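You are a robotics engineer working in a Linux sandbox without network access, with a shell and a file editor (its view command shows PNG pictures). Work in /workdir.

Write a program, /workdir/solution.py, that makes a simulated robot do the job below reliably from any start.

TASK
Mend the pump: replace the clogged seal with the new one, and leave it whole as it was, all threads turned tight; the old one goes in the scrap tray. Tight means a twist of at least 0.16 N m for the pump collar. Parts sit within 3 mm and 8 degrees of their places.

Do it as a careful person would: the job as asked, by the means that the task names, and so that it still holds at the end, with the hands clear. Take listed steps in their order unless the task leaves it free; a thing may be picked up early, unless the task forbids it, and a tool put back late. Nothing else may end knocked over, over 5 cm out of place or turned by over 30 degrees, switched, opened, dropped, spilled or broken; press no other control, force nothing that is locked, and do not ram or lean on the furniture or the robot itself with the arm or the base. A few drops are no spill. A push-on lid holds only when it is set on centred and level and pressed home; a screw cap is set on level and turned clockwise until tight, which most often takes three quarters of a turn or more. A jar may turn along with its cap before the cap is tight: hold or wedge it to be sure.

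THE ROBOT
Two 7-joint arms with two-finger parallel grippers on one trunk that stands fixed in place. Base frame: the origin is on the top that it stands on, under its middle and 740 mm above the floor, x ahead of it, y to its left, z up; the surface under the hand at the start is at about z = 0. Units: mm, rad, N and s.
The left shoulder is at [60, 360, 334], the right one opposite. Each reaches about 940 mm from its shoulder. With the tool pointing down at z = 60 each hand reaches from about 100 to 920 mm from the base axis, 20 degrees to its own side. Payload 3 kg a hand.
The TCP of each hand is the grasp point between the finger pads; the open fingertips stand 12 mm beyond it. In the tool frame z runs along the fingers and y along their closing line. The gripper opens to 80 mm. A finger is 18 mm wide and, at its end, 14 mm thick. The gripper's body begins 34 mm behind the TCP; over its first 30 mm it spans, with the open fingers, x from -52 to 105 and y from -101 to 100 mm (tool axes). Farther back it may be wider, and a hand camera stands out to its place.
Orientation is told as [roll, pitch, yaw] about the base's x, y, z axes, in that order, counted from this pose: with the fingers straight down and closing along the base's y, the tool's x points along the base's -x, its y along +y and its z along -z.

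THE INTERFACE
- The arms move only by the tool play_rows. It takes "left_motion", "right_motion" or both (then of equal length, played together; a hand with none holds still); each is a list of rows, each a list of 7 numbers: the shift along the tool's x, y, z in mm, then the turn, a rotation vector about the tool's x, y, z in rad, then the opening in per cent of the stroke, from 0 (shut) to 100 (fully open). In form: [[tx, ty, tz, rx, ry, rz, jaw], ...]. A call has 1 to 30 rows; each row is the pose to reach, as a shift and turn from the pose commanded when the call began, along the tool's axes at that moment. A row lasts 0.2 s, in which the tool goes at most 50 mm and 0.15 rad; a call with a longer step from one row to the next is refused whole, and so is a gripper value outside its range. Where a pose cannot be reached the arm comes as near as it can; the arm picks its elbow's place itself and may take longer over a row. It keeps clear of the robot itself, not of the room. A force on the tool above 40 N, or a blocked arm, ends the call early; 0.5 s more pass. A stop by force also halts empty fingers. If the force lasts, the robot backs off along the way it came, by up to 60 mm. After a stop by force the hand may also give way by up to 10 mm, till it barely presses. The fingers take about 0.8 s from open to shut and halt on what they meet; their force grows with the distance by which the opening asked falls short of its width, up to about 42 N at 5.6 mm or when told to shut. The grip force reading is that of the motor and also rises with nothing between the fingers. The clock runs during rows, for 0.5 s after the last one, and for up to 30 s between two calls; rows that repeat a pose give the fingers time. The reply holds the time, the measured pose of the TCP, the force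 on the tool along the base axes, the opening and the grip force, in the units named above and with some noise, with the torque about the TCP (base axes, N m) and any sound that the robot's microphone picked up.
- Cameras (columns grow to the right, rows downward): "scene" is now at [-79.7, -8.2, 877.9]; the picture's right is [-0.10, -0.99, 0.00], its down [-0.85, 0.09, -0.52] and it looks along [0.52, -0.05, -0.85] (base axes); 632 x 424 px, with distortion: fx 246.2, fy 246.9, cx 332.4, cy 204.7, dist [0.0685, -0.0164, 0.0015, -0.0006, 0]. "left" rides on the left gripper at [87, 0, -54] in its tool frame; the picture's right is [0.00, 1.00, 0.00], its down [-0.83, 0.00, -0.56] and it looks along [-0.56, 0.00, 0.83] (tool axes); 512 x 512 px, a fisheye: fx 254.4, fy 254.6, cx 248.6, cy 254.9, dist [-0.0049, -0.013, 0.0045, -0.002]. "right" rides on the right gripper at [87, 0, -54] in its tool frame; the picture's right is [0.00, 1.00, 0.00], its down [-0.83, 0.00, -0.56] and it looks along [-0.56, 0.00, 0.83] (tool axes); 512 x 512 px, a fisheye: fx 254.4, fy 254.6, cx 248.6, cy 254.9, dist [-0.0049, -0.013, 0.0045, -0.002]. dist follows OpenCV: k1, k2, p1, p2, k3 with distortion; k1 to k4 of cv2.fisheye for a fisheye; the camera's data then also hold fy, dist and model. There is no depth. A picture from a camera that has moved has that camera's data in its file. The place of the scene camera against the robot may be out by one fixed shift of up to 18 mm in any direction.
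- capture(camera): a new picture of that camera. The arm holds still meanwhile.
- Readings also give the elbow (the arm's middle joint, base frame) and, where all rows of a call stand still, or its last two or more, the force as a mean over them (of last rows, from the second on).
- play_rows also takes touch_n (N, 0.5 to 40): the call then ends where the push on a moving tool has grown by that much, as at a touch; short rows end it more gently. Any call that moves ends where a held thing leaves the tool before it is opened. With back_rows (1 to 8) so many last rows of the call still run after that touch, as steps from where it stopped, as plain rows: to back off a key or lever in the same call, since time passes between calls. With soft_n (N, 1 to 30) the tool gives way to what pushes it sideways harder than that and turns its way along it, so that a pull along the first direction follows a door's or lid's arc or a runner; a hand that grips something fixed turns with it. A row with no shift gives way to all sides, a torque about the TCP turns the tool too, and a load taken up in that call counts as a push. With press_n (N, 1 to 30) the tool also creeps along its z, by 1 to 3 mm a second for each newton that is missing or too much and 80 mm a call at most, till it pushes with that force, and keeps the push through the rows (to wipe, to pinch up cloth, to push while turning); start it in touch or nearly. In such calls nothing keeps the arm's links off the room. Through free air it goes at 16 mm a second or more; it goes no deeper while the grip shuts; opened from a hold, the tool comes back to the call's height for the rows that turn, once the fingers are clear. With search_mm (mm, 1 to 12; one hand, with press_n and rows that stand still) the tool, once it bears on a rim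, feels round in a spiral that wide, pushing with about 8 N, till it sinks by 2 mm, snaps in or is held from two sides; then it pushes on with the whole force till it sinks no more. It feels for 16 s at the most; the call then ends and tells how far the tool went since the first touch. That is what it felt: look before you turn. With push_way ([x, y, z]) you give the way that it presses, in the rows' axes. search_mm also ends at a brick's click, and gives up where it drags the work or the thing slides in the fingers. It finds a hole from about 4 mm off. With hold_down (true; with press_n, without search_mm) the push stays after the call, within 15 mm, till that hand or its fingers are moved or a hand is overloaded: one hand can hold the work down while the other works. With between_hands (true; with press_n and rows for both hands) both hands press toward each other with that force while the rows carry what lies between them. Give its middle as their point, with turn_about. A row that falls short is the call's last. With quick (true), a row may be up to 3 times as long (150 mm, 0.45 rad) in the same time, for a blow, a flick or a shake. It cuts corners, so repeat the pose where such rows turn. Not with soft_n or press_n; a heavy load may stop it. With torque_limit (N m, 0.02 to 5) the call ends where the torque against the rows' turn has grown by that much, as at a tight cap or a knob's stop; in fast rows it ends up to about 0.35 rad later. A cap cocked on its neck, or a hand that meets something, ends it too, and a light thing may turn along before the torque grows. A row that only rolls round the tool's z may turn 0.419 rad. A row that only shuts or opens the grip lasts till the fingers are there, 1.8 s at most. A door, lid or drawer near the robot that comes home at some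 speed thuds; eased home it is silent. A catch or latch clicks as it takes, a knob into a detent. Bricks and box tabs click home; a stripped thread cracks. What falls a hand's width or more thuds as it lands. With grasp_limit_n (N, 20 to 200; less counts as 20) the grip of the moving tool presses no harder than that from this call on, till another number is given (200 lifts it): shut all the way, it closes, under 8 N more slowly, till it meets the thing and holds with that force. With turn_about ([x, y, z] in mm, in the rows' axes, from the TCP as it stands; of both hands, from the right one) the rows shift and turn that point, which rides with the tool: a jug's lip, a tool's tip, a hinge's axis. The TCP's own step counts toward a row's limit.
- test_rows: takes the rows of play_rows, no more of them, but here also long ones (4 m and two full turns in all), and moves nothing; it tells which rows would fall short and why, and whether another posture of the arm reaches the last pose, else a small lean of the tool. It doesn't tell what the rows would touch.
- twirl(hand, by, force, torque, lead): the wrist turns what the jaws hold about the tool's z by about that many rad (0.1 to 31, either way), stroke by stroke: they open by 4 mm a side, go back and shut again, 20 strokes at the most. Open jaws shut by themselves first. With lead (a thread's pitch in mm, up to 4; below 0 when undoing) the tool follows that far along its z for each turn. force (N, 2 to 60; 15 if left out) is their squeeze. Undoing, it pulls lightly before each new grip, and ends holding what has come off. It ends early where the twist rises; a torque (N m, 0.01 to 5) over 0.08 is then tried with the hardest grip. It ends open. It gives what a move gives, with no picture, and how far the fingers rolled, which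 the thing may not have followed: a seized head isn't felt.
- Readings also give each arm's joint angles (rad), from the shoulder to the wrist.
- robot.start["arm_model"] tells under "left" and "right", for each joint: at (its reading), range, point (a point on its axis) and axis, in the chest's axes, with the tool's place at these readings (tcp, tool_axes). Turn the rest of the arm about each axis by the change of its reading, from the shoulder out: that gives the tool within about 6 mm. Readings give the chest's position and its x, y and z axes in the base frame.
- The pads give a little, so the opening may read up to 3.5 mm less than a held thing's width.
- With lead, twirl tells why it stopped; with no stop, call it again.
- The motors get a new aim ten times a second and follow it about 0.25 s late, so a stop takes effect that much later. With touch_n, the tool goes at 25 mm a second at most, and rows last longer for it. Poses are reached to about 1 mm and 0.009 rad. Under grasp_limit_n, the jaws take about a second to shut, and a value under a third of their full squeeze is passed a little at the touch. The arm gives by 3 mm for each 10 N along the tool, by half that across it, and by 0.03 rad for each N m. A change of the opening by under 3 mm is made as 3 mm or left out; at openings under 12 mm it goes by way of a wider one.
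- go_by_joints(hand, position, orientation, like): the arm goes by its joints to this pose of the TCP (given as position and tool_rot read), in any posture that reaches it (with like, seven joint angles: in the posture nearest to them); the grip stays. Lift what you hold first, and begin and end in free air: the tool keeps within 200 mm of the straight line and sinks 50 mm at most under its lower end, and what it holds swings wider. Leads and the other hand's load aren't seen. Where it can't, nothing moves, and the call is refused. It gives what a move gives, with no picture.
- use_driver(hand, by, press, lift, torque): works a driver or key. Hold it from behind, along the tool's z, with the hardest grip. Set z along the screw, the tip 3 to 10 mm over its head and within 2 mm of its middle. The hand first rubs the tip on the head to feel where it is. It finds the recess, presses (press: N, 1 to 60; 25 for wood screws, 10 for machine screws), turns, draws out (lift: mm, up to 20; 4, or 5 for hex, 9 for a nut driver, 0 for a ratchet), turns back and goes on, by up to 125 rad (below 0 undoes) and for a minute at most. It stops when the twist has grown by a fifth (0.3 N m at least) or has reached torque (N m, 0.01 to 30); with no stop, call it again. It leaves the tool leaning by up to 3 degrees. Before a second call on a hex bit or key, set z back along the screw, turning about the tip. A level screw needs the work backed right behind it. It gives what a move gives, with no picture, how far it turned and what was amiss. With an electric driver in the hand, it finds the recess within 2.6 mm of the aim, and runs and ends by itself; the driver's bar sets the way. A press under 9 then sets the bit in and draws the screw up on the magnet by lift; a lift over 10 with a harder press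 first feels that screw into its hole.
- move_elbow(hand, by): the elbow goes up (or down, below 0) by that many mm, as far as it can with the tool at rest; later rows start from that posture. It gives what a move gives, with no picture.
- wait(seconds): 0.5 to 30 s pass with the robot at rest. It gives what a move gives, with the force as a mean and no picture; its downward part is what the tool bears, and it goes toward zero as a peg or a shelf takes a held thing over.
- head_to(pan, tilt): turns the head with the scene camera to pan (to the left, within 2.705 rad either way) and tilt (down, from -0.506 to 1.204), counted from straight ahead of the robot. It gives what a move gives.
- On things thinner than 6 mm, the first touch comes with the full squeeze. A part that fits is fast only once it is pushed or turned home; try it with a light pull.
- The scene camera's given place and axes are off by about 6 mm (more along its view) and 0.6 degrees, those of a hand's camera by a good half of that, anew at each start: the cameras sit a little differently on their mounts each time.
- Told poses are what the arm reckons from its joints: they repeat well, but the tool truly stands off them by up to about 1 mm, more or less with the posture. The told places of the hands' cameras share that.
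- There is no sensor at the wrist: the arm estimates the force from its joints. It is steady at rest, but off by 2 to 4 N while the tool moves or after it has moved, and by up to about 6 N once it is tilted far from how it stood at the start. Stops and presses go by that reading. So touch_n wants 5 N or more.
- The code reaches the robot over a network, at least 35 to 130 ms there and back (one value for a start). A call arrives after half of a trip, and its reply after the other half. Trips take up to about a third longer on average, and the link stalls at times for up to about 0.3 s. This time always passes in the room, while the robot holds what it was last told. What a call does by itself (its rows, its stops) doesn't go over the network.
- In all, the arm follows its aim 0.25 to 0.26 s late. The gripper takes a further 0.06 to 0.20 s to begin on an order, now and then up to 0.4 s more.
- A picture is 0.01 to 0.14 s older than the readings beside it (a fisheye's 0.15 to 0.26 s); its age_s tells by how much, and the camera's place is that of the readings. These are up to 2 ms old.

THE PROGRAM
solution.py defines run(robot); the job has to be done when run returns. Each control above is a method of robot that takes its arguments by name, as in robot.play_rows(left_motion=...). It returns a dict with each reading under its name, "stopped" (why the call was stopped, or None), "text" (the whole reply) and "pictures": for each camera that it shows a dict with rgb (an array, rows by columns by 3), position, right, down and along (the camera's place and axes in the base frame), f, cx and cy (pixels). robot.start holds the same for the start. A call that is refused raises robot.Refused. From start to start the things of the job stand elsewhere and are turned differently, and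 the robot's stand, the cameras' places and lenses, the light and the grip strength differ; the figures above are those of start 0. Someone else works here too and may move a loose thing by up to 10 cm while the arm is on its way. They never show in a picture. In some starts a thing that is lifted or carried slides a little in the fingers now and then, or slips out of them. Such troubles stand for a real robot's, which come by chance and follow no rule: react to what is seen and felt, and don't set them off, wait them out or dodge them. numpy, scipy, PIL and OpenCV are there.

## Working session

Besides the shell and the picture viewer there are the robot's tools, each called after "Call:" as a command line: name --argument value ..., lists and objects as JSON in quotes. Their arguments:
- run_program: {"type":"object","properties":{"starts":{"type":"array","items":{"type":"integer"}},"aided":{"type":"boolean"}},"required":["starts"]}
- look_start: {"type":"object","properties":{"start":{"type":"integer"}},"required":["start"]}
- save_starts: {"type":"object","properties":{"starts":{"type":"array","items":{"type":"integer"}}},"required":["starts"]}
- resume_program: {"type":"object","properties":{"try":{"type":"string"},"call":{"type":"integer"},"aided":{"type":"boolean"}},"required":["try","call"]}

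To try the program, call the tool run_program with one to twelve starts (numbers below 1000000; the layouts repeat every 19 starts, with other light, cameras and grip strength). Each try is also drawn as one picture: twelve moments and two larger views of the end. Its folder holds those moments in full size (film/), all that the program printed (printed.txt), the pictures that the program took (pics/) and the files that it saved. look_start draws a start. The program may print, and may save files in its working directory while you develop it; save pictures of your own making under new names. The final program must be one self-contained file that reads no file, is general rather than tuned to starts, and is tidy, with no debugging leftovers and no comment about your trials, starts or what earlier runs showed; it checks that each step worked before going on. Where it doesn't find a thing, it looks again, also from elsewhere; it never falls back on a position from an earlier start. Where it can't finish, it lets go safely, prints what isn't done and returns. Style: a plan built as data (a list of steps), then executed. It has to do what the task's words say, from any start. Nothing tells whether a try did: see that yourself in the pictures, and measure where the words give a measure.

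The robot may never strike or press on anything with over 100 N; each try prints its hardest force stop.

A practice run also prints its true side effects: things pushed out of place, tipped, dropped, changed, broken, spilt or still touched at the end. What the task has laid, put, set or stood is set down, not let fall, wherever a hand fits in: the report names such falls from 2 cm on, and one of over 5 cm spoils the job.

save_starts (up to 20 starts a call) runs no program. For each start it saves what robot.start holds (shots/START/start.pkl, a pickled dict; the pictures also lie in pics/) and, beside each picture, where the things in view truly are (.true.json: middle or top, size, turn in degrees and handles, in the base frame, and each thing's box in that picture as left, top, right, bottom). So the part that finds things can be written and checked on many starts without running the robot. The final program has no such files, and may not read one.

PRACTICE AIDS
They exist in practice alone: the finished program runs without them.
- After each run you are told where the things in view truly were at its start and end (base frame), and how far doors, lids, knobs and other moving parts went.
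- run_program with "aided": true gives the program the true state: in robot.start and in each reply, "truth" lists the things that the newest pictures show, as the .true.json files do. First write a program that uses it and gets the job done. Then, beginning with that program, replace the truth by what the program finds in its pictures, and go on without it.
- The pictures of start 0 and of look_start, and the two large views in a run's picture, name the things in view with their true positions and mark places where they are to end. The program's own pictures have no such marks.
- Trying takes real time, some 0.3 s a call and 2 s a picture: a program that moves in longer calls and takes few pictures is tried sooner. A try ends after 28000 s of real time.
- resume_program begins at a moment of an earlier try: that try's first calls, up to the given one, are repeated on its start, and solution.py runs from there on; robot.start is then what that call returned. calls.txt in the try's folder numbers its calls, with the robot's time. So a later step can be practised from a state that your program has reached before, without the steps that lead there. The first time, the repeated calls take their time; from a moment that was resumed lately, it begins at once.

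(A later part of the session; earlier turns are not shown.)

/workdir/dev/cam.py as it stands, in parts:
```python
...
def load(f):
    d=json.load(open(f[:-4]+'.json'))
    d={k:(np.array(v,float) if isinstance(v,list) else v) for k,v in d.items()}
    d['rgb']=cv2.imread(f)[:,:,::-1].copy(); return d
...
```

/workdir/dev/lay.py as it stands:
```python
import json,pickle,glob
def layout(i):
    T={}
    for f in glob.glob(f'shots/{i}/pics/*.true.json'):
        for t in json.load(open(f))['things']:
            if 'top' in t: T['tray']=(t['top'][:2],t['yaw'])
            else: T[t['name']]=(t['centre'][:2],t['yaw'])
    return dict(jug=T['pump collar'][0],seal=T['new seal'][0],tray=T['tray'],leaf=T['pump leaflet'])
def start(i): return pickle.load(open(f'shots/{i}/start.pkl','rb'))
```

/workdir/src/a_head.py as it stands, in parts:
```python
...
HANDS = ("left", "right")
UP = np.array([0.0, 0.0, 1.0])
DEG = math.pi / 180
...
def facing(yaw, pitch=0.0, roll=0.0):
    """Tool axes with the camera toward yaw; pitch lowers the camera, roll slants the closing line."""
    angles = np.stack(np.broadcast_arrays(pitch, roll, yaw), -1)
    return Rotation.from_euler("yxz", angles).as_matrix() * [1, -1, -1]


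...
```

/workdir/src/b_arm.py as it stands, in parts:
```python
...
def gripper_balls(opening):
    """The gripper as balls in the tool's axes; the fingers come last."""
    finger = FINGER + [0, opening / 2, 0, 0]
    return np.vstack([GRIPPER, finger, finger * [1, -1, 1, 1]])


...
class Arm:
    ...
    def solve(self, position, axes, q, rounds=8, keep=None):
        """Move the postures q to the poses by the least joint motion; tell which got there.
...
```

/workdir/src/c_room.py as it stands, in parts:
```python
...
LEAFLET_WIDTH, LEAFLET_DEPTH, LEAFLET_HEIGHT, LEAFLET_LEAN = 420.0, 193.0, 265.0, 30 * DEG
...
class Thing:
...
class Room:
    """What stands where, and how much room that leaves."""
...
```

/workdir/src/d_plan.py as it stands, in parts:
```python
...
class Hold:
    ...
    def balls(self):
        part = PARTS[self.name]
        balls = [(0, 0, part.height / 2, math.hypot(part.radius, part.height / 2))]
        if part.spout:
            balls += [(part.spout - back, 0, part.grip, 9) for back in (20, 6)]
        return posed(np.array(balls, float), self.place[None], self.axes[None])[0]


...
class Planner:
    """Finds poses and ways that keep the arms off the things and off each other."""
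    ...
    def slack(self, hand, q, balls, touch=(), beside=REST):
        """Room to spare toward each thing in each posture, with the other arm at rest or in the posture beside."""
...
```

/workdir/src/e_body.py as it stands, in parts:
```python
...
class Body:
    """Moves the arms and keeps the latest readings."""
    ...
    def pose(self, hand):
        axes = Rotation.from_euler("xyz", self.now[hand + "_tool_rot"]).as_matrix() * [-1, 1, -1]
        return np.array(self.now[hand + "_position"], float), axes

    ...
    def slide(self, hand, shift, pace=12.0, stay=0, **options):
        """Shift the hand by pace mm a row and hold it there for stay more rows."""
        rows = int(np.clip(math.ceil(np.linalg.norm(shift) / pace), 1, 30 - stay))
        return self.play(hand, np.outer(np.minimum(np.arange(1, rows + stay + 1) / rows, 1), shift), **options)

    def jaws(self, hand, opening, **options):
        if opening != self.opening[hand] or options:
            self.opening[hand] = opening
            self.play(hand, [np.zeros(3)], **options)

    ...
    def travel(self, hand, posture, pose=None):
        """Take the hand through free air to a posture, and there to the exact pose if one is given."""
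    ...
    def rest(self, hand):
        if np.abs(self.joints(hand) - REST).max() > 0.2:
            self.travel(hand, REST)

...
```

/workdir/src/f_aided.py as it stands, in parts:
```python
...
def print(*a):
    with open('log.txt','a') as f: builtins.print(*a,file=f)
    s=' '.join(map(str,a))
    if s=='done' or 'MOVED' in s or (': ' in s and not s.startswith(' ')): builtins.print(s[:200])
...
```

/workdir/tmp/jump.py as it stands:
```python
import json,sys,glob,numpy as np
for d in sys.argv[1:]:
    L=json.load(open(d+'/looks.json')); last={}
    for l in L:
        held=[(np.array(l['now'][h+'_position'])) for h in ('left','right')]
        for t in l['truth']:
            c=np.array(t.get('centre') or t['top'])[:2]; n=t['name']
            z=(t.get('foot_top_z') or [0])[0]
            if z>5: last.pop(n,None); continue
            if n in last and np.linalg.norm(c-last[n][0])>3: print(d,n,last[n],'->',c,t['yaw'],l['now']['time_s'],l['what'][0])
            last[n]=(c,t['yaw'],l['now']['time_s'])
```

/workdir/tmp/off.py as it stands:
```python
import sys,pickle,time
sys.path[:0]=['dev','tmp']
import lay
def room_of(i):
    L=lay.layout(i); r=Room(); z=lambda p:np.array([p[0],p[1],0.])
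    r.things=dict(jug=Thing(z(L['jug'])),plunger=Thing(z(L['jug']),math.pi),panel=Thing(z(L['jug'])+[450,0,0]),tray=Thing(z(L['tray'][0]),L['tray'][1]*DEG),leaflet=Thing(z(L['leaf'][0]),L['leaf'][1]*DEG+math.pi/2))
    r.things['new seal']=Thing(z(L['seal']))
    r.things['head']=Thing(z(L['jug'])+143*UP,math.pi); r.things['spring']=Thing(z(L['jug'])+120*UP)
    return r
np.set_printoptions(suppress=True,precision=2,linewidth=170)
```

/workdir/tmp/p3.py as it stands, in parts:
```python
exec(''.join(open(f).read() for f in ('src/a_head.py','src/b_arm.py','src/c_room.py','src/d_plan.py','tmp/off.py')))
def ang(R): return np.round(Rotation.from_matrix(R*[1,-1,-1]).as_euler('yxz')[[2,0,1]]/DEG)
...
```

Call:
run_program --starts '[103,105,106,107,109,110,111,112,113,114,115,116]' --aided true

```text
start 103: the program ran to its end; ended at 504 s after 302 calls; force stops 0; side effects: none; picture: runs/023_start103/film.png
truly, at the start (base frame, mm): new seal middle [236.0, -75.0, 8.0], turned 51.0 degrees; pump collar middle [170.0, 50.0, 100.0], turned -90.0 degrees; pump head middle [152.0, 50.0, 154.0], turned -90.0 degrees; scrap tray top [200.0, -270.0, 4.0], turned -90.0 degrees; pump leaflet middle [480.0, -49.0, 133.0], turned -89.0 degrees; scrap tray middle [200.0, -270.0, 13.0], turned -90.0 degrees
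truly, at the end (base frame, mm): pump barrel middle [170.0, 50.0, 64.0], turned -91.0 degrees; pump plunger middle [170.0, 50.0, 105.0], turned -91.0 degrees; new seal middle [170.0, 50.0, 109.0], turned 31.0 degrees; pump spring middle [170.0, 50.0, 131.0], turned -51.0 degrees; pump collar middle [170.0, 50.0, 100.0], turned -21.0 degrees; pump head middle [152.0, 50.0, 154.0], turned -90.0 degrees; clogged seal middle [200.0, -270.0, 12.0], turned -45.0 degrees; scrap tray top [200.0, -270.0, 4.0], turned -90.0 degrees
done

start 105: the program ran to its end; ended at 154 s after 97 calls; force stops 0; side effects: mend spring is still touched; picture: runs/023_start105/film.png
truly, at the start (base frame, mm): new seal middle [69.0, -179.0, 8.0], turned -144.0 degrees; pump collar middle [170.0, -50.0, 100.0], turned -90.0 degrees; pump head middle [152.0, -50.0, 154.0], turned -90.0 degrees; scrap tray top [233.0, -218.0, 4.0], turned 75.0 degrees; pump leaflet middle [451.0, -108.0, 133.0], turned -104.0 degrees; scrap tray middle [233.0, -218.0, 13.0], turned 75.0 degrees
truly, at the end (base frame, mm): new seal middle [69.0, -179.0, 8.0], turned -144.0 degrees; pump spring middle [135.0, -194.0, 25.0], turned -80.0 degrees; pump collar middle [170.0, -50.0, 100.0], turned -90.0 degrees; pump head middle [299.0, 94.0, 11.0], turned 51.0 degrees; scrap tray top [233.0, -218.0, 4.0], turned 75.0 degrees; scrap tray middle [233.0, -218.0, 13.0], turned 75.0 degrees; green paint jug middle [170.0, -50.0, 46.0], turned -90.0 degrees; pump leaflet middle [451.0, -108.0, 133.0], turned -104.0 degrees
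set the spring aside: something is in the way of the spring

start 106: the program ran to its end; ended at 477 s after 286 calls; force stops 0; side effects: none; picture: runs/023_start106/film.png
truly, at the start (base frame, mm): new seal middle [211.0, 0.0, 8.0], turned 14.0 degrees; pump collar middle [120.0, 100.0, 100.0], turned -90.0 degrees; pump head middle [102.0, 100.0, 154.0], turned -90.0 degrees; scrap tray top [181.0, -115.0, 4.0], turned -170.0 degrees; pump leaflet middle [434.0, 90.0, 133.0], turned -89.0 degrees
truly, at the end (base frame, mm): new seal middle [120.0, 100.0, 109.0], turned 29.0 degrees; pump collar middle [120.0, 100.0, 100.0], turned -67.0 degrees; pump head middle [102.0, 100.0, 154.0], turned -92.0 degrees; clogged seal middle [178.0, -115.0, 12.0], turned -118.0 degrees; scrap tray top [181.0, -115.0, 4.0], turned -170.0 degrees
done

start 107: the program ran to its end; ended at 526 s after 315 calls; force stops 0; side effects: none; picture: runs/023_start107/film.png
truly, at the start (base frame, mm): new seal middle [63.0, -135.0, 8.0], turned 4.0 degrees; pump collar middle [170.0, 50.0, 100.0], turned -90.0 degrees; pump head middle [152.0, 50.0, 154.0], turned -90.0 degrees; scrap tray top [233.0, -177.0, 4.0], turned -98.0 degrees; pump leaflet middle [384.0, 154.0, 133.0], turned -101.0 degrees; scrap tray middle [233.0, -177.0, 13.0], turned -98.0 degrees; green paint jug middle [170.0, 50.0, 46.0], turned -90.0 degrees
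truly, at the end (base frame, mm): pump barrel middle [170.0, 50.0, 64.0], turned -91.0 degrees; pump plunger middle [170.0, 50.0, 105.0], turned -92.0 degrees; new seal middle [170.0, 50.0, 109.0], turned -1.0 degrees; pump spring middle [171.0, 50.0, 131.0], turned -69.0 degrees; pump collar middle [170.0, 50.0, 100.0], turned -161.0 degrees; pump head middle [152.0, 50.0, 153.0], turned -92.0 degrees; clogged seal middle [234.0, -178.0, 12.0], turned -102.0 degrees; scrap tray top [233.0, -177.0, 4.0], turned -98.0 degrees
done

start 109: the program ran to its end; ended at 530 s after 309 calls; force stops 0; side effects: none; picture: runs/023_start109/film.png
truly, at the start (base frame, mm): new seal middle [166.0, -72.0, 8.0], turned -50.0 degrees; pump collar middle [120.0, 100.0, 100.0], turned -90.0 degrees; pump head middle [102.0, 100.0, 154.0], turned -90.0 degrees; scrap tray top [132.0, -172.0, 4.0], turned -21.0 degrees; pump leaflet middle [399.0, 36.0, 133.0], turned -97.0 degrees
truly, at the end (base frame, mm): pump barrel middle [120.0, 100.0, 64.0], turned -90.0 degrees; pump plunger middle [120.0, 100.0, 105.0], turned -91.0 degrees; new seal middle [120.0, 100.0, 109.0], turned -62.0 degrees; pump spring middle [120.0, 100.0, 131.0], turned -95.0 degrees; pump collar middle [120.0, 100.0, 100.0], turned 33.0 degrees; pump head middle [103.0, 100.0, 154.0], turned -92.0 degrees; clogged seal middle [130.0, -172.0, 12.0], turned 138.0 degrees; scrap tray top [132.0, -172.0, 4.0], turned -21.0 degrees
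done

start 110: the program ran to its end; ended at 243 s after 153 calls; force stops 0; side effects: mend collar is still touched; picture: runs/023_start110/film.png
truly, at the start (base frame, mm): new seal middle [246.0, -9.0, 8.0], turned -35.0 degrees; pump collar middle [170.0, 100.0, 100.0], turned -90.0 degrees; pump head middle [152.0, 100.0, 154.0], turned -90.0 degrees; scrap tray top [200.0, -220.0, 4.0], turned -90.0 degrees; pump leaflet middle [463.0, -10.0, 133.0], turned -77.0 degrees
truly, at the end (base frame, mm): pump barrel middle [170.0, 100.0, 64.0], turned -90.0 degrees; pump plunger middle [170.0, 101.0, 105.0], turned -89.0 degrees; new seal middle [246.0, -9.0, 8.0], turned -35.0 degrees; pump spring middle [285.0, -90.0, 11.0], turned -142.0 degrees; pump collar middle [214.0, 240.0, 90.0], turned -69.0 degrees; pump head middle [164.0, -68.0, 11.0], turned -112.0 degrees; clogged seal middle [170.0, 101.0, 109.0], turned -90.0 degrees; scrap tray top [200.0, -220.0, 4.0], turned -90.0 degrees; green paint jug middle [170.0, 100.0, 46.0], turned -90.0 degrees; pump leaflet middle [463.0, -10.0, 133.0], turned -77.0 degrees
set the collar aside: there is no free way for the right arm

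start 111: the program ran to its end; ended at 489 s after 293 calls; force stops 0; side effects: none; picture: runs/023_start111/film.png
truly, at the start (base frame, mm): new seal middle [108.0, -29.0, 8.0], turned 61.0 degrees; pump collar middle [170.0, 150.0, 100.0], turned -90.0 degrees; pump head middle [152.0, 150.0, 154.0], turned -90.0 degrees; scrap tray top [145.0, -147.0, 4.0], turned -19.0 degrees; pump leaflet middle [456.0, 84.0, 133.0], turned -90.0 degrees
truly, at the end (base frame, mm): pump plunger middle [170.0, 150.0, 105.0], turned -90.0 degrees; pump spring middle [170.0, 151.0, 131.0], turned -70.0 degrees; pump collar middle [170.0, 150.0, 100.0], turned -65.0 degrees; pump head middle [152.0, 150.0, 154.0], turned -90.0 degrees; clogged seal middle [146.0, -146.0, 12.0], turned 150.0 degrees; scrap tray top [145.0, -147.0, 4.0], turned -19.0 degrees
done

start 112: the program ran to its end; ended at 274 s after 167 calls; force stops 0; side effects: mend seal old is still touched; picture: runs/023_start112/film.png
truly, at the start (base frame, mm): new seal middle [136.0, -55.0, 8.0], turned 124.0 degrees; pump collar middle [120.0, 100.0, 100.0], turned -90.0 degrees; pump head middle [102.0, 100.0, 154.0], turned -90.0 degrees; scrap tray top [150.0, -220.0, 4.0], turned -90.0 degrees; pump leaflet middle [402.0, 53.0, 133.0], turned -79.0 degrees
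truly, at the end (base frame, mm): pump barrel middle [120.0, 100.0, 64.0], turned -90.0 degrees; pump plunger middle [120.0, 100.0, 105.0], turned -89.0 degrees; pump spring middle [210.0, 225.0, 11.0], turned -75.0 degrees; pump collar middle [421.0, -270.0, 20.0], turned -159.0 degrees; pump head middle [208.0, -40.0, 11.0], turned -106.0 degrees; clogged seal middle [147.0, -222.0, 49.0], turned 95.0 degrees; scrap tray top [150.0, -220.0, 4.0], turned -90.0 degrees; scrap tray middle [150.0, -220.0, 13.0], turned -90.0 degrees; green paint jug middle [120.0, 100.0, 46.0], turned -89.0 degrees; pump leaflet middle [402.0, 53.0, 133.0], turned -79.0 degrees
put the clogged seal in the scrap tray: something is in the way of the old seal

start 113: the program ran to its end; ended at 483 s after 288 calls; force stops 0; side effects: none; picture: runs/023_start113/film.png
truly, at the start (base frame, mm): new seal middle [128.0, 0.0, 8.0], turned -46.0 degrees; pump collar middle [170.0, 150.0, 100.0], turned -90.0 degrees; pump head middle [152.0, 150.0, 154.0], turned -90.0 degrees; scrap tray top [200.0, -170.0, 4.0], turned -90.0 degrees; pump leaflet middle [460.0, 69.0, 133.0], turned -94.0 degrees; green paint jug middle [170.0, 150.0, 46.0], turned -90.0 degrees
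truly, at the end (base frame, mm): pump plunger middle [170.0, 150.0, 105.0], turned -91.0 degrees; new seal middle [170.0, 150.0, 109.0], turned -66.0 degrees; pump spring middle [171.0, 150.0, 131.0], turned -148.0 degrees; pump collar middle [170.0, 150.0, 100.0], turned 111.0 degrees; pump head middle [152.0, 150.0, 154.0], turned -90.0 degrees; clogged seal middle [202.0, -171.0, 12.0], turned 130.0 degrees; scrap tray top [200.0, -170.0, 4.0], turned -90.0 degrees
done

start 114: the program ran to its end; ended at 529 s after 313 calls; force stops 0; side effects: none; picture: runs/023_start114/film.png
truly, at the start (base frame, mm): new seal middle [139.0, -52.0, 8.0], turned 20.0 degrees; pump collar middle [120.0, 100.0, 100.0], turned -90.0 degrees; pump head middle [102.0, 100.0, 154.0], turned -90.0 degrees; scrap tray top [150.0, -220.0, 4.0], turned -90.0 degrees; pump leaflet middle [409.0, 199.0, 133.0], turned -87.0 degrees
truly, at the end (base frame, mm): new seal middle [119.0, 100.0, 109.0], turned 6.0 degrees; pump collar middle [120.0, 100.0, 100.0], turned -25.0 degrees; pump head middle [102.0, 100.0, 154.0], turned -92.0 degrees; clogged seal middle [154.0, -219.0, 12.0], turned -13.0 degrees; scrap tray top [150.0, -220.0, 4.0], turned -90.0 degrees; pump leaflet middle [409.0, 199.0, 133.0], turned -87.0 degrees
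done

start 115: the program ran to its end; ended at 563 s after 324 calls; force stops 0; side effects: none; picture: runs/023_start115/film.png
truly, at the start (base frame, mm): new seal middle [207.0, -168.0, 8.0], turned -105.0 degrees; pump collar middle [170.0, 50.0, 100.0], turned -90.0 degrees; pump head middle [152.0, 50.0, 154.0], turned -90.0 degrees; scrap tray top [200.0, -270.0, 4.0], turned -90.0 degrees; pump leaflet middle [367.0, 84.0, 133.0], turned -87.0 degrees; scrap tray middle [200.0, -270.0, 13.0], turned -90.0 degrees; green paint jug middle [170.0, 50.0, 46.0], turned -90.0 degrees
truly, at the end (base frame, mm): pump plunger middle [170.0, 50.0, 105.0], turned -90.0 degrees; pump spring middle [170.0, 50.0, 131.0], turned -31.0 degrees; pump collar middle [170.0, 50.0, 100.0], turned -91.0 degrees; pump head middle [152.0, 51.0, 155.0], turned -92.0 degrees; clogged seal middle [201.0, -267.0, 12.0], turned -33.0 degrees; scrap tray top [200.0, -270.0, 4.0], turned -90.0 degrees
fit the new seal: the new seal is 80 mm from where it was
done

start 116: the program ran to its end; ended at 110 s after 87 calls; force stops 0; side effects: mend head is still touched; picture: runs/023_start116/film.png
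truly, at the start (base frame, mm): new seal middle [245.0, -29.0, 8.0], turned -154.0 degrees; pump collar middle [170.0, 100.0, 100.0], turned -90.0 degrees; pump head middle [152.0, 100.0, 154.0], turned -90.0 degrees; scrap tray top [205.0, -137.0, 4.0], turned 97.0 degrees; pump leaflet middle [434.0, 31.0, 133.0], turned -85.0 degrees
truly, at the end (base frame, mm): new seal middle [245.0, -29.0, 8.0], turned -154.0 degrees; pump spring middle [170.0, 100.0, 131.0], turned -90.0 degrees; pump collar middle [170.0, 100.0, 100.0], turned -90.0 degrees; pump head middle [245.0, 320.0, 76.0], turned -49.0 degrees; scrap tray top [205.0, -137.0, 4.0], turned 97.0 degrees; green paint jug middle [170.0, 100.0, 46.0], turned -90.0 degrees; pump leaflet middle [434.0, 31.0, 133.0], turned -85.0 degrees
set the head aside: there is no free way for the right arm
```

```bash
cd /workdir; for s in 105 110 112 116; do echo == $s; grep -v "^    \(left\|right\|scene\) " runs/023_start$s/log.txt | tail -14 | cut -c1-260; done; grep -n "MOVED\|from where" -B3 -A3 runs/023_start115/log.txt | cut -c1-200; grep -n "REFUSED\|MOVED\|posture off\|tilted\|not in truth\|stopped" runs/023_*/log.txt | grep -v "torque grew" | cut -c1-230; python3 tmp/jump.py runs/023*;  grep  "in hand" runs/023*/log.txt | sed 's/\[/ /; s/\]//' | awk '{for(i=NF-2;i<=NF;i++) if($i>1.3||$i<-1.3) {print; next}}'
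```

```text
== 105
set the head aside t=101.9
   glance t=103  leaflet 0.60/0.59/0 tray 0.47/0.49/3 new seal 0.98/0.98/0
  put head table left [285. 105.  19.] [-65.  15.   0.]
   in hand head [ 0.4 -0.  -0.3]
  set down at -0.3
set the spring aside t=119.6
  pick spring left [170. -50. 136.] [-76.   0.   0.]
   glance t=126  leaflet 0.53/0.54/1 tray 0.93/0.93/0 new seal 0.98/0.98/0
   glance t=144  leaflet 0.42/0.42/1 tray 0.64/0.64/1 new seal 0.98/0.98/0
  put spring table left [ 135. -195.   16.] [-65.   0.  -0.]
   in hand spring [-0.1  0.5  0.3]
   | play_rows left hand out of reach, approached as far as the arm can: row 7 (row 7: the arm would meet the robot's body; short by 4.0 mm and 0.0 rad)
  set down at 14.1
set the spring aside: something is in the way of the spring
== 110
  pull test 7.699999999999989 -0.6 None
set the collar aside t=233.3
   glance t=234  leaflet 0.33/0.35/1 tray 0.26/0.27/1 new seal 0.00/0.00/135
  put collar table right [225. 255.  41.] [32.  0. -0.]
   REFUSED right 2 [0.838, -0.052, 0.501, 2.459, 0.035, 0.728, -3.285] [1.342, 0.61, -0.035, 1.872, 0.03, 0.661, -2.405] [169.7 100.3 214.5] [225. 255.  86.] it found no way there; nothing moved
   REFUSED right 1 [1.056, 0.283, 0.265, 2.168, 0.024, 0.689, -2.843] [1.342, 0.61, -0.035, 1.872, 0.03, 0.661, -2.405] [192.2 191.  170.8] [225. 255.  86.] it found no way there; nothing moved
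   REFUSED right 0 [1.143, 0.45, 0.173, 2.021, -0.01, 0.67, -2.599] [1.342, 0.61, -0.035, 1.872, 0.03, 0.661, -2.405] [208.  225.9 129.8] [225. 255.  86.] it found no way there; nothing moved
   REFUSED right 2 [1.143, 0.45, 0.173, 2.021, -0.01, 0.67, -2.599] [1.342, 0.61, -0.035, 1.872, 0.03, 0.661, -2.405] [208.  225.9 129.8] [225. 255.  86.] it found no way there; nothing moved
   REFUSED right 1 [1.143, 0.45, 0.173, 2.021, -0.01, 0.67, -2.599] [1.242, 0.53, 0.069, 1.947, 0.01, 0.666, -2.502] [208.  225.9 129.8] [216. 241. 108.] it found no way there; nothing moved
   REFUSED right 0 [1.162, 0.49, 0.154, 1.986, -0.023, 0.663, -2.536] [1.242, 0.53, 0.069, 1.947, 0.01, 0.666, -2.502] [211.8 233.9 119.4] [216. 241. 108.] it found no way there; nothing moved
   REFUSED right 2 [1.162, 0.49, 0.154, 1.986, -0.023, 0.663, -2.536] [1.342, 0.61, -0.035, 1.872, 0.03, 0.661, -2.405] [211.8 233.9 119.4] [225. 255.  86.] it found no way there; nothing moved
   REFUSED right 1 [1.162, 0.49, 0.154, 1.986, -0.023, 0.663, -2.536] [1.252, 0.55, 0.06, 1.929, 0.003, 0.662, -2.471] [211.8 233.9 119.4] [218. 245. 102.] it found no way there; nothing moved
   REFUSED right 0 [1.234, 0.517, 0.079, 1.96, 0.014, 0.66, -2.519] [1.252, 0.55, 0.06, 1.929, 0.003, 0.662, -2.471] [214.7 239.4 111. ] [218. 245. 102.] it found no way there; nothing moved
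set the collar aside: there is no free way for the right arm
== 112
set the collar aside t=216.2
   glance t=217  leaflet 0.37/0.40/1 tray -0.00/0.02/16 new seal 0.00/0.00/152
  put collar table right [ 420. -270.   41.] [-67.   0.   0.]
   in hand collar [-0.4  0.1 -0. ]
  set down at -0.4
put the clogged seal in the scrap tray t=231.3
  pick old seal left [120. 100. 121.] [ 96. -15.   0.]
   glance t=241  leaflet 0.58/0.58/0 tray 0.96/0.96/0 new seal 0.99/0.99/0
   glance t=260  leaflet 0.35/0.37/1 tray 0.96/0.96/0 new seal 0.99/0.99/0
  put old seal tray left [ 147. -222.   24.] [-80. -15.   0.]
   in hand old seal [ 0.1 -0.2  0.1]
   | play_rows left hand out of reach, approached as far as the arm can: row 3 (row 3: the arm would meet the robot's body; short by 7.0 mm and 0.0 rad)
  set down at 37.1
put the clogged seal in the scrap tray: something is in the way of the old seal
== 116
  pull 199.7 1.7 [-4.4, 3.4, 22.6] [190.8 138.8  89. ]
set the head aside t=94.5
   glance t=96  leaflet 0.27/0.29/2 tray 0.00/0.00/88 new seal 0.00/0.00/181
  put head table right [255. 330.  18.] [-105.   15.    0.]
   REFUSED right 2 [1.075, 0.517, 0.248, 1.726, -0.187, 0.656, 0.105] [1.129, 0.798, 0.17, 1.706, -0.269, 0.393, 0.16] [254.7 330.2 223.9] [255. 330.  63.] it found no way there; nothing moved
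   REFUSED right 1 [1.096, 0.658, 0.215, 1.717, -0.232, 0.525, 0.133] [1.129, 0.798, 0.17, 1.706, -0.269, 0.393, 0.16] [257.7 334.8 144.1] [255. 330.  63.] it found no way there; nothing moved
   REFUSED right 0 [1.096, 0.658, 0.215, 1.717, -0.232, 0.525, 0.133] [1.112, 0.728, 0.193, 1.712, -0.251, 0.459, 0.147] [257.7 334.8 144.1] [257. 333. 104.] it found no way there; nothing moved
   REFUSED right 2 [0.738, 0.705, 0.56, 1.796, 0.066, 0.339, -0.332] [1.129, 0.798, 0.17, 1.706, -0.269, 0.393, 0.16] [277.  336.1 160.2] [255. 330.  63.] it found no way there; nothing moved
   REFUSED right 1 [0.935, 0.749, 0.361, 1.754, -0.099, 0.365, -0.089] [1.129, 0.798, 0.17, 1.706, -0.269, 0.393, 0.16] [262.9 332.9 105.3] [255. 330.  63.] it found no way there; nothing moved
   REFUSED right 0 [1.051, 0.768, 0.246, 1.735, -0.157, 0.368, 0.021] [1.129, 0.798, 0.17, 1.706, -0.269, 0.393, 0.16] [258.8 331.3  83. ] [255. 330.  63.] it found no way there; nothing moved
   REFUSED right 2 [1.051, 0.768, 0.246, 1.735, -0.157, 0.368, 0.021] [1.129, 0.798, 0.17, 1.706, -0.269, 0.393, 0.16] [258.8 331.3  83. ] [255. 330.  63.] it found no way there; nothing moved
   REFUSED right 1 [1.051, 0.768, 0.246, 1.735, -0.157, 0.368, 0.021] [1.09, 0.783, 0.208, 1.721, -0.213, 0.381, 0.091] [258.8 331.3  83. ] [257. 331.  73.] it found no way there; nothing moved
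   REFUSED right 0 [1.051, 0.768, 0.246, 1.735, -0.157, 0.368, 0.021] [1.07, 0.776, 0.227, 1.728, -0.185, 0.374, 0.056] [258.8 331.3  83. ] [257. 331.  78.] it found no way there; nothing moved
set the head aside: there is no free way for the right arm
45-fit the new seal t=295.9
46-  pick new seal left [ 209. -166.   20.] [ 75. -15.   0.]
47-   glance t=300  leaflet 0.16/0.17/9 tray 0.20/0.30/3 new seal 1.00/1.00/0
48:fit the new seal: the new seal is 80 mm from where it was
49-fit the new seal t=309.2
50-  pick new seal left [200. -86.  20.] [ 52. -15.   0.]
51-   glance t=313  leaflet 0.00/0.10/144 tray 0.19/0.23/14 new seal 0.00/0.00/151
runs/023_start110/log.txt:37:   REFUSED right 2 [0.838, -0.052, 0.501, 2.459, 0.035, 0.728, -3.285] [1.342, 0.61, -0.035, 1.872, 0.03, 0.661, -2.405] [169.7 100.3 214.5] [225. 255.  86.] it found no way there; nothing moved
runs/023_start110/log.txt:38:   REFUSED right 1 [1.056, 0.283, 0.265, 2.168, 0.024, 0.689, -2.843] [1.342, 0.61, -0.035, 1.872, 0.03, 0.661, -2.405] [192.2 191.  170.8] [225. 255.  86.] it found no way there; nothing moved
runs/023_start110/log.txt:39:   REFUSED right 0 [1.143, 0.45, 0.173, 2.021, -0.01, 0.67, -2.599] [1.342, 0.61, -0.035, 1.872, 0.03, 0.661, -2.405] [208.  225.9 129.8] [225. 255.  86.] it found no way there; nothing moved
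runs/023_start110/log.txt:40:   REFUSED right 2 [1.143, 0.45, 0.173, 2.021, -0.01, 0.67, -2.599] [1.342, 0.61, -0.035, 1.872, 0.03, 0.661, -2.405] [208.  225.9 129.8] [225. 255.  86.] it found no way there; nothing moved
runs/023_start110/log.txt:41:   REFUSED right 1 [1.143, 0.45, 0.173, 2.021, -0.01, 0.67, -2.599] [1.242, 0.53, 0.069, 1.947, 0.01, 0.666, -2.502] [208.  225.9 129.8] [216. 241. 108.] it found no way there; nothing moved
runs/023_start110/log.txt:42:   REFUSED right 0 [1.162, 0.49, 0.154, 1.986, -0.023, 0.663, -2.536] [1.242, 0.53, 0.069, 1.947, 0.01, 0.666, -2.502] [211.8 233.9 119.4] [216. 241. 108.] it found no way there; nothing moved
runs/023_start110/log.txt:43:   REFUSED right 2 [1.162, 0.49, 0.154, 1.986, -0.023, 0.663, -2.536] [1.342, 0.61, -0.035, 1.872, 0.03, 0.661, -2.405] [211.8 233.9 119.4] [225. 255.  86.] it found no way there; nothing moved
runs/023_start110/log.txt:44:   REFUSED right 1 [1.162, 0.49, 0.154, 1.986, -0.023, 0.663, -2.536] [1.252, 0.55, 0.06, 1.929, 0.003, 0.662, -2.471] [211.8 233.9 119.4] [218. 245. 102.] it found no way there; nothing moved
runs/023_start110/log.txt:45:   REFUSED right 0 [1.234, 0.517, 0.079, 1.96, 0.014, 0.66, -2.519] [1.252, 0.55, 0.06, 1.929, 0.003, 0.662, -2.471] [214.7 239.4 111. ] [218. 245. 102.] it found no way there; nothing moved
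runs/023_start116/log.txt:16:   REFUSED right 2 [1.075, 0.517, 0.248, 1.726, -0.187, 0.656, 0.105] [1.129, 0.798, 0.17, 1.706, -0.269, 0.393, 0.16] [254.7 330.2 223.9] [255. 330.  63.] it found no way there; nothing moved
runs/023_start116/log.txt:17:   REFUSED right 1 [1.096, 0.658, 0.215, 1.717, -0.232, 0.525, 0.133] [1.129, 0.798, 0.17, 1.706, -0.269, 0.393, 0.16] [257.7 334.8 144.1] [255. 330.  63.] it found no way there; nothing moved
runs/023_start116/log.txt:18:   REFUSED right 0 [1.096, 0.658, 0.215, 1.717, -0.232, 0.525, 0.133] [1.112, 0.728, 0.193, 1.712, -0.251, 0.459, 0.147] [257.7 334.8 144.1] [257. 333. 104.] it found no way there; nothing moved
runs/023_start116/log.txt:19:   REFUSED right 2 [0.738, 0.705, 0.56, 1.796, 0.066, 0.339, -0.332] [1.129, 0.798, 0.17, 1.706, -0.269, 0.393, 0.16] [277.  336.1 160.2] [255. 330.  63.] it found no way there; nothing moved
runs/023_start116/log.txt:20:   REFUSED right 1 [0.935, 0.749, 0.361, 1.754, -0.099, 0.365, -0.089] [1.129, 0.798, 0.17, 1.706, -0.269, 0.393, 0.16] [262.9 332.9 105.3] [255. 330.  63.] it found no way there; nothing moved
runs/023_start116/log.txt:21:   REFUSED right 0 [1.051, 0.768, 0.246, 1.735, -0.157, 0.368, 0.021] [1.129, 0.798, 0.17, 1.706, -0.269, 0.393, 0.16] [258.8 331.3  83. ] [255. 330.  63.] it found no way there; nothing moved
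runs/023_start116/log.txt:22:   REFUSED right 2 [1.051, 0.768, 0.246, 1.735, -0.157, 0.368, 0.021] [1.129, 0.798, 0.17, 1.706, -0.269, 0.393, 0.16] [258.8 331.3  83. ] [255. 330.  63.] it found no way there; nothing moved
runs/023_start116/log.txt:23:   REFUSED right 1 [1.051, 0.768, 0.246, 1.735, -0.157, 0.368, 0.021] [1.09, 0.783, 0.208, 1.721, -0.213, 0.381, 0.091] [258.8 331.3  83. ] [257. 331.  73.] it found no way there; nothing moved
runs/023_start116/log.txt:24:   REFUSED right 0 [1.051, 0.768, 0.246, 1.735, -0.157, 0.368, 0.021] [1.07, 0.776, 0.227, 1.728, -0.185, 0.374, 0.056] [258.8 331.3  83. ] [257. 331.  78.] it found no way there; nothing moved
runs/023_start115 new seal (array([ 207., -168.]), -105.0, 299.6) -> [200. -86.] -103.0 309.2 part
runs/023_start103/log.txt:   in hand collar  0.2 1.7 1.1
runs/023_start107/log.txt:   in hand head   0.3 -0.1  2.5
runs/023_start111/log.txt:   in hand spring  -1.5  0.6 -0.5
runs/023_start114/log.txt:   in hand collar  -0.4 -0.2  2.3
runs/023_start115/log.txt:   in hand old seal  -1.4 -0.3  2.6
```

```bash
cd /workdir; cp solution.py tmp/solution_aided_023.py; cat src/a_head.py src/b_arm.py src/c_room.py src/d_plan.py src/e_body.py > solution.py; cat >> solution.py <<'E'
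import json
def run(robot):
    room=Room({"unseen": Thing((LEAFLET_HEIGHT + 15) * UP), "panel": Thing(np.array([490.0, 0, 0]))})
    P=Planner(robot.start,room); body=Body(robot,P); out=[]
    for hand in HANDS: body.slide(hand, max(400 - body.pose(hand)[0][2], 0) * UP, pace=35)
    for hand in sorted(HANDS, key=lambda hand: -abs(body.pose(hand)[0][1])): body.rest(hand)
    hand='right'; body.jaws(hand,40); rng=np.random.default_rng(int(robot.start['left_position'][0]*10))
    zone=int(round(robot.start['left_position'][0]*10))
    for zone,p0 in enumerate([(260,150,380),(280,-100,380),(330,-330,380)]):
        R0=facing(np.array([-math.pi/2 if zone<2 else math.pi]))
        q,ok=P.arms[hand].solve(np.array(p0,float),R0,np.array([[1.2 if zone==0 else 0.7,0,0,2.3,0,0.8,-0.3]]),rounds=40,keep=0.1)
        body.travel(hand,q[0]); p,R=body.pose(hand)
        for n in range(170):
            lo,hi=[((20,120),(280,400)),((0,-160),(220,160)),((40,-380),(300,-120))][zone]
            xy=rng.uniform(lo,hi); yaw=(-math.pi/2 if zone<2 else math.pi)+rng.uniform(-1.7,1.7); pitch=rng.choice([0,0,-15,-30,15])*DEG
            T=facing(yaw,pitch); rv=Rotation.from_matrix(R.T@T).as_rotvec()
            zs=np.r_[380,np.arange(260,10,-20)]
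            rows=[[*((np.r_[xy,z]-p)@R),*rv,50] for z in zs]
            try: r=robot.test_rows(right_motion=np.array(rows).tolist()); t=r['text']
            except robot.Refused as e: t='REF '+str(e)
            out.append(dict(zone=zone,xy=xy.tolist(),yaw=yaw,pitch=pitch,text=t))
        json.dump(out,open('probe.json','w'))
E
```

```text
(no output)
```

Call:
run_program --starts '[8,18,11]' --aided true

```text
start 8: the program ran to its end; ended at 90 s after 528 calls; force stops 0; side effects: none; picture: runs/024_start8/film.png
truly, at the start (base frame, mm): new seal middle [236.0, -75.0, 8.0], turned 51.0 degrees; pump collar middle [170.0, 50.0, 100.0], turned -90.0 degrees; pump head middle [152.0, 50.0, 154.0], turned -90.0 degrees; scrap tray top [200.0, -270.0, 4.0], turned -90.0 degrees; pump leaflet middle [480.0, -49.0, 133.0], turned -89.0 degrees; scrap tray middle [200.0, -270.0, 13.0], turned -90.0 degrees
truly, at the end (base frame, mm): pump plunger middle [170.0, 50.0, 105.0], turned -90.0 degrees; new seal middle [236.0, -75.0, 8.0], turned 51.0 degrees; pump spring middle [170.0, 50.0, 131.0], turned -90.0 degrees; pump collar middle [170.0, 50.0, 100.0], turned -90.0 degrees; pump head middle [152.0, 50.0, 154.0], turned -90.0 degrees; scrap tray top [200.0, -270.0, 4.0], turned -90.0 degrees; scrap tray middle [200.0, -270.0, 13.0], turned -90.0 degrees; pump leaflet middle [480.0, -49.0, 133.0], turned -89.0 degrees

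start 18: the program ran to its end; ended at 72 s after 529 calls; force stops 0; side effects: none; picture: runs/024_start18/film.png
truly, at the start (base frame, mm): new seal middle [128.0, 0.0, 8.0], turned -46.0 degrees; pump collar middle [170.0, 150.0, 100.0], turned -90.0 degrees; pump head middle [152.0, 150.0, 154.0], turned -90.0 degrees; scrap tray top [200.0, -170.0, 4.0], turned -90.0 degrees; pump leaflet middle [460.0, 69.0, 133.0], turned -94.0 degrees; green paint jug middle [170.0, 150.0, 46.0], turned -90.0 degrees; scrap tray middle [200.0, -170.0, 13.0], turned -90.0 degrees
truly, at the end (base frame, mm): new seal middle [128.0, 0.0, 8.0], turned -46.0 degrees; pump spring middle [170.0, 150.0, 131.0], turned -90.0 degrees; pump collar middle [170.0, 150.0, 100.0], turned -90.0 degrees; pump head middle [152.0, 150.0, 154.0], turned -90.0 degrees; scrap tray top [200.0, -170.0, 4.0], turned -90.0 degrees; scrap tray middle [200.0, -170.0, 13.0], turned -90.0 degrees

start 11: the program ran to its end; ended at 79 s after 528 calls; force stops 0; side effects: none; picture: runs/024_start11/film.png
truly, at the start (base frame, mm): new seal middle [211.0, 0.0, 8.0], turned 14.0 degrees; pump collar middle [120.0, 100.0, 100.0], turned -90.0 degrees; pump head middle [102.0, 100.0, 154.0], turned -90.0 degrees; scrap tray top [181.0, -115.0, 4.0], turned -170.0 degrees; pump leaflet middle [434.0, 90.0, 133.0], turned -89.0 degrees
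truly, at the end (base frame, mm): new seal middle [211.0, 0.0, 8.0], turned 14.0 degrees; pump collar middle [120.0, 100.0, 100.0], turned -90.0 degrees; pump head middle [102.0, 100.0, 154.0], turned -90.0 degrees; scrap tray top [181.0, -115.0, 4.0], turned -170.0 degrees
```

```bash
cd /workdir; python3 - <<'E'
import json,re,collections
D=json.load(open('runs/024_start8/probe.json'))
for d in D[0:4]+D[170:173]+D[340:343]: print(d['zone'],[round(v) for v in d['xy']],round(d['yaw'],2),round(d['pitch'],2),d['text'][:500])
C=collections.Counter()
for s in (8,18,11):
    for d in json.load(open(f'runs/024_start{s}/probe.json')):
        for m in set(re.findall(r'row \d+: ([^;]*);',d['text'])): C[d['zone'],m]+=1
print(C)
E
```

```text
0 [211, 160] -2.6 -0.26 every row is in reach
0 [162, 331] -1.33 0.0 right hand would fall short: row 2, 3, 4, 5, 6, 7, 8, 9, 10, 11, 12, 13, 14 (row 2: the arm would meet the other arm; short by 111.0 mm and 0.0 rad; no clear posture reaches the last pose from here)
0 [44, 206] -0.78 -0.52 right hand would fall short: row 1, 2, 3, 4, 5, 6, 7, 8, 9, 10, 11, 12, 13, 14 (row 1: the arm would meet the other arm; short by 28.0 mm and 0.122 rad; no clear posture reaches the last pose from here)
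0 [170, 208] -0.46 0.0 every row is in reach
1 [50, -125] -1.86 -0.52 every row is in reach
1 [209, -26] -1.45 -0.52 every row is in reach
1 [19, -25] -3.09 -0.52 right hand would fall short: row 4, 5, 6, 7, 8, 9, 10, 11, 12, 13, 14 (row 4: the arm would meet the robot's body; short by 20.0 mm and 0.0 rad; no clear posture reaches the last pose from here)
2 [98, -134] 2.36 0.0 right hand would fall short: row 4, 5, 6, 7, 8, 9, 10, 11, 12, 13, 14 (row 4: joint 2, 4 at its end (1 is at the shoulder); short by 11.0 mm and 0.0 rad; another posture of the arm reaches the last pose)
2 [168, -370] 2.05 -0.26 right hand would fall short: row 2, 3, 4, 5, 6, 7, 8, 9, 10, 11, 12, 13, 14 (row 2: the arm would meet the robot's body; short by 95.0 mm and 0.0 rad; no clear posture reaches the last pose from here)
2 [156, -292] 1.65 -0.52 right hand would fall short: row 1, 2, 3, 4, 5, 6, 7, 8, 9, 10, 11, 12, 13, 14 (row 1: the arm would meet the robot's body; short by 5.0 mm and 0.052 rad; no clear posture reaches the last pose from here)
Counter({(0, 'the arm would meet the other arm'): 295, (2, "the arm would meet the robot's body"): 211, (1, "the arm would meet the robot's body"): 184, (2, 'joint 2, 4 at its end (1 is at the shoulder)'): 116, (2, 'joint 2 at its end (1 is at the shoulder)'): 54, (1, 'joint 2, 4 at its end (1 is at the shoulder)'): 53, (0, "the arm would meet the robot's body"): 39, (1, 'the arm would meet the other arm'): 11, (1, 'joint 4 at its end (1 is at the shoulder)'): 5, (2, 'joint 2, 4, 7 at its end (1 is at the shoulder)'): 4, (2, 'joint 2, 7 at its end (1 is at the shoulder)'): 4, (2, 'joint 4 at its end (1 is at the shoulder)'): 3, (2, 'joint 4, 7 at its end (1 is at the shoulder)'): 1})
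```

```bash
cd /workdir; export OMP_NUM_THREADS=1; cat > tmp/k1.py <<'E'
exec(''.join(open(f).read() for f in ('src/a_head.py','src/b_arm.py','src/c_room.py','src/d_plan.py','tmp/off.py')))
import json,re
s=lay.start(8); P=Planner(s,Room()); arm=P.arms['right']
zs=np.r_[380,np.arange(260,10,-20)]; rows=[]
for st in (8,18,11):
    for d in json.load(open(f'runs/024_start{st}/probe.json')):
        m=re.search(r'\(row (\d+): ([^;]*); short by ([\d.]+) mm and ([\d.]+)',d['text'])
        if m is None: z,kind=zs[-1],'free'
        else:
            n=int(m[1])
            if n<2 or float(m[4])>0.01: continue
            z=zs[n-1]+float(m[3]); kind='other' if 'other' in m[2] else 'body' if 'body' in m[2] else 'free'
            if z>zs[n-2]+1: continue
        rows.append((d['zone'],*d['xy'],z,d['yaw'],d['pitch'],['free','other','body'].index(kind)))
A=np.array(rows); R=facing(A[:,4],A[:,5])
q=np.array([[1.2 if z==0 else 0.7,0,0,2.3,0,0.8,-0.3] for z in A[:,0]])
q,ok=arm.solve(np.c_[A[:,1:3],np.full(len(A),380)],R,q,rounds=40,keep=-0.1)
for f in np.linspace(0,1,6)[1:]: q,ok=arm.solve(np.c_[A[:,1:3],380+(A[:,3]-380)*f],R,q,rounds=20,keep=-0.1)
A,q=A[ok],q[ok]; np.savez('tmp/probe.npz',A=A,q=q)
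S=P.slack('right',q,gripper_balls(40))[:,1:5]
import matplotlib; matplotlib.use('Agg')
E
sed -i '/matplotlib/d' tmp/k1.py; cat >> tmp/k1.py <<'E'
for zone in range(3):
    for k in range(3):
        m=(A[:,0]==zone)&(A[:,6]==k)
        if m.sum(): print(zone,['free','other','body'][k],m.sum(),np.percentile(S[m].min(1),[0,5,25,50,75,95,100]).round())
B=arm.balls(q,gripper_balls(40)); na=len(arm.link)
for zone,k in ((0,1),(0,2),(1,2),(2,2)):
    m=np.flatnonzero((A[:,0]==zone)&(A[:,6]==k)); m=m[np.argsort(-S[m].min(1))][:12]
    print(zone,k)
    for i in m:
        c=[(60,360),(0,0),(60,-360)][zone]; d=np.hypot(B[i,:,0]-c[0],B[i,:,1]-c[1])-B[i,:,3]; d[:14]=999; j=d.argmin()
        print('  ',A[i,1:4].round(),(A[i,4:6]/DEG).round(),S[i].round(),j-na,B[i,j].round(),d[j].round())
E
python3 tmp/k1.py
```

```text
0 free 176 [-28. -13.  17.  38.  63. 100. 143.]
0 other 122 [-25. -13.  -6.  -1.   4.   9.  13.]
0 body 35 [-31. -22.   2.  13.  21.  27.  29.]
1 free 314 [-36. -29.  -8.  13.  31.  68. 103.]
1 other 11 [-20. -13.  -3.  -2.   1.   9.  10.]
1 body 159 [-67. -45. -31. -18. -11.   5.  22.]
2 free 230 [-37.  -9.  15.  28.  63. 100. 144.]
2 body 166 [-21. -14.  -6.   0.   9.  23.  44.]
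0 1
   [ 43. 209. 359.] [-72.   0.] [ 24.  13. 381. 327.] 28 [ 37. 246. 416.  16.] 100.0
   [ 98. 198. 371.] [-126.    0.] [ 57.  11. 380. 327.] 12 [ 37. 256. 424.  20.] 87.0
   [142. 303. 380.] [-71. -15.] [ 88.  10. 463. 425.] 37 [ 72. 316. 512.  33.] 13.0
   [ 51. 182. 369.] [-177.  -15.] [ 61.  10. 387. 333.] 12 [ 71. 266. 417.  20.] 74.0
   [ 44. 191. 370.] [-180.  -30.] [104.   9. 396. 353.] 26 [ 60. 274. 421.  20.] 66.0
   [115. 216. 369.] [-148.    0.] [ 75.   9. 389. 339.] 12 [ 81. 293. 422.  20.] 50.0
   [ 88. 215. 336.] [-27.   0.] [ 53.   9. 376. 327.] 0 [116. 294. 389.  20.] 66.0
   [ 57. 193. 331.] [-92.   0.] [ 20.   9. 363. 310.] 30 [ 52. 230. 388.  16.] 114.0
   [ 37. 193. 369.] [-184.  -30.] [ 96.   9. 395. 347.] 26 [ 61. 274. 420.  20.] 66.0
   [ 88. 200. 345.] [-28. -15.] [ 27.   8. 375. 324.] 36 [ 85. 272. 477.  33.] 59.0
   [148. 260. 360.] [-17. -30.] [ 65.   8. 399. 355.] 36 [101. 340. 479.  33.] 13.0
   [121. 242. 350.] [-64. -15.] [ 90.   8. 421. 376.] -4 [ 92. 302. 600.  42.] 24.0
0 2
   [243. 265.  99.] [-122.   15.] [ 43.  29. 333. 317.] 13 [167. 299. 185.  20.] 103.0
   [106. 228.  96.] [-86.  15.] [ 28.  28. 302. 276.] 30 [ 99. 248. 161.  16.] 102.0
   [154. 181. 109.] [-168.    0.] [ 50.  26. 308. 278.] 26 [126. 260. 162.  20.] 100.0
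   [101. 163. 109.] [ 6. 15.] [ 51.  25. 328. 299.] 0 [ 96. 246. 163.  20.] 99.0
   [172. 253. 107.] [-53.   0.] [ 54.  25. 355. 331.] 30 [144. 279. 164.  16.] 101.0
   [145. 236. 107.] [-32.   0.] [ 44.  24. 342. 316.] 28 [117. 261. 164.  16.] 98.0
   [235. 254. 112.] [-143.   15.] [ 51.  24. 324. 307.] 27 [159. 301. 192.  20.] 95.0
   [189. 265.  46.] [-2.  0.] [ 23.  27. 361. 344.] 1 [180. 349. 132.  20.] 101.0
   [220. 295.  57.] [-166.  -15.] [ 37.  21. 417. 405.] -7 [161. 268. 288.  42.] 94.0
   [179. 265. 110.] [-83.  15.] [ 38.  20. 342. 317.] 12 [ 97. 252. 164.  20.] 94.0
   [110. 239.  99.] [-66.  15.] [ 32.  20. 328. 299.] 28 [107. 261. 164.  16.] 94.0
   [114. 203. 106.] [-28.   0.] [ 44.  19. 318. 289.] 0 [143. 281. 159.  20.] 94.0
1 2
   [ 168. -151.  259.] [ -8. -15.] [159. 297.  61.  22.] 36 [141. -84. 391.  33.] 132.0
   [  87. -126.  195.] [ -5. -30.] [ 32. 256.  62.  17.] 36 [ 25. -58. 314.  33.] 30.0
   [125. -65.  99.] [-153.   15.] [ 12. 242.  78.  19.] 37 [ 66. -26. 231.  33.] 38.0
   [ 210. -142.  231.] [ -4. -15.] [182. 304.  66.  11.] -4 [ 143. -137.  481.   42.] 156.0
   [  70. -158.  305.] [-25.  15.] [136. 306.  49.  10.] 0 [108. -84. 359.  20.] 117.0
   [  67. -122.  251.] [-28.  15.] [ 85. 273.  64.   7.] -7 [  -4. -135.  480.   42.] 93.0
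   [ 213. -156.  251.] [  1. -15.] [191. 317.  67.   7.] 36 [177. -94. 383.  33.] 168.0
   [ 107. -153.  264.] [-30.   0.] [ 90. 305.  46.   5.] -7 [ -15. -148.  471.   42.] 107.0
   [ 133. -155.  254.] [-44.   0.] [ 88. 332.  52.   5.] -7 [  13. -130.  461.   42.] 88.0
   [  89. -149.  311.] [-54.  15.] [143. 339.  76.   5.] 28 [  82. -129.  376.   16.] 137.0
   [ 37. -15. 141.] [-41.  15.] [ -0. 202. 127. 117.] 30 [ 17.  -5. 206.  16.] 2.0
   [ 36. -59.  99.] [-72.   0.] [ -1. 242.  96.  67.] 30 [ 20. -25. 156.  16.] 16.0
2 2
   [ 295. -376.  254.] [84.  0.] [197. 463.  64.  44.] -9 [  90. -367.  500.   36.] -5.0
   [ 295. -333.  186.] [114. -15.] [ 50. 362.  70.  42.] -11 [ 103. -237.  526.   58.] 72.0
   [ 286. -338.  255.] [ 92. -15.] [ 62. 372.  55.  30.] -11 [  38. -257.  540.   58.] 48.0
   [ 170. -212.  307.] [271.   0.] [194. 412.  66.  29.] -5 [ 114. -280.  514.   52.] 45.0
   [ 237. -229.   57.] [171. -15.] [ 74. 350.  81.  29.] -11 [ 128. -173.  470.   58.] 142.0
   [ 290. -280.  209.] [86.  0.] [ 41. 343.  73.  29.] -11 [  18. -173.  465.   58.] 134.0
   [ 283. -373.  247.] [266. -15.] [183. 473.  51.  25.] -9 [  86. -373.  483.   36.] -7.0
   [ 262. -350.  270.] [272. -30.] [188. 454.  38.  24.] -11 [  34. -406.  561.   58.] -5.0
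   [ 192. -246.  312.] [169.   0.] [205. 407.  51.  24.] -5 [ 119. -295.  519.   52.] 35.0
   [ 200. -314.  244.] [161. -30.] [141. 462.  41.  23.] -10 [  70. -355.  555.   36.] -25.0
   [ 256. -343.  239.] [231. -15.] [163. 471.  60.  20.] -10 [  56. -385.  527.   36.] -11.0
   [ 289. -339.  244.] [105.   0.] [186. 479.  56.  19.] -8 [ 123. -372.  462.   42.] 22.0
```

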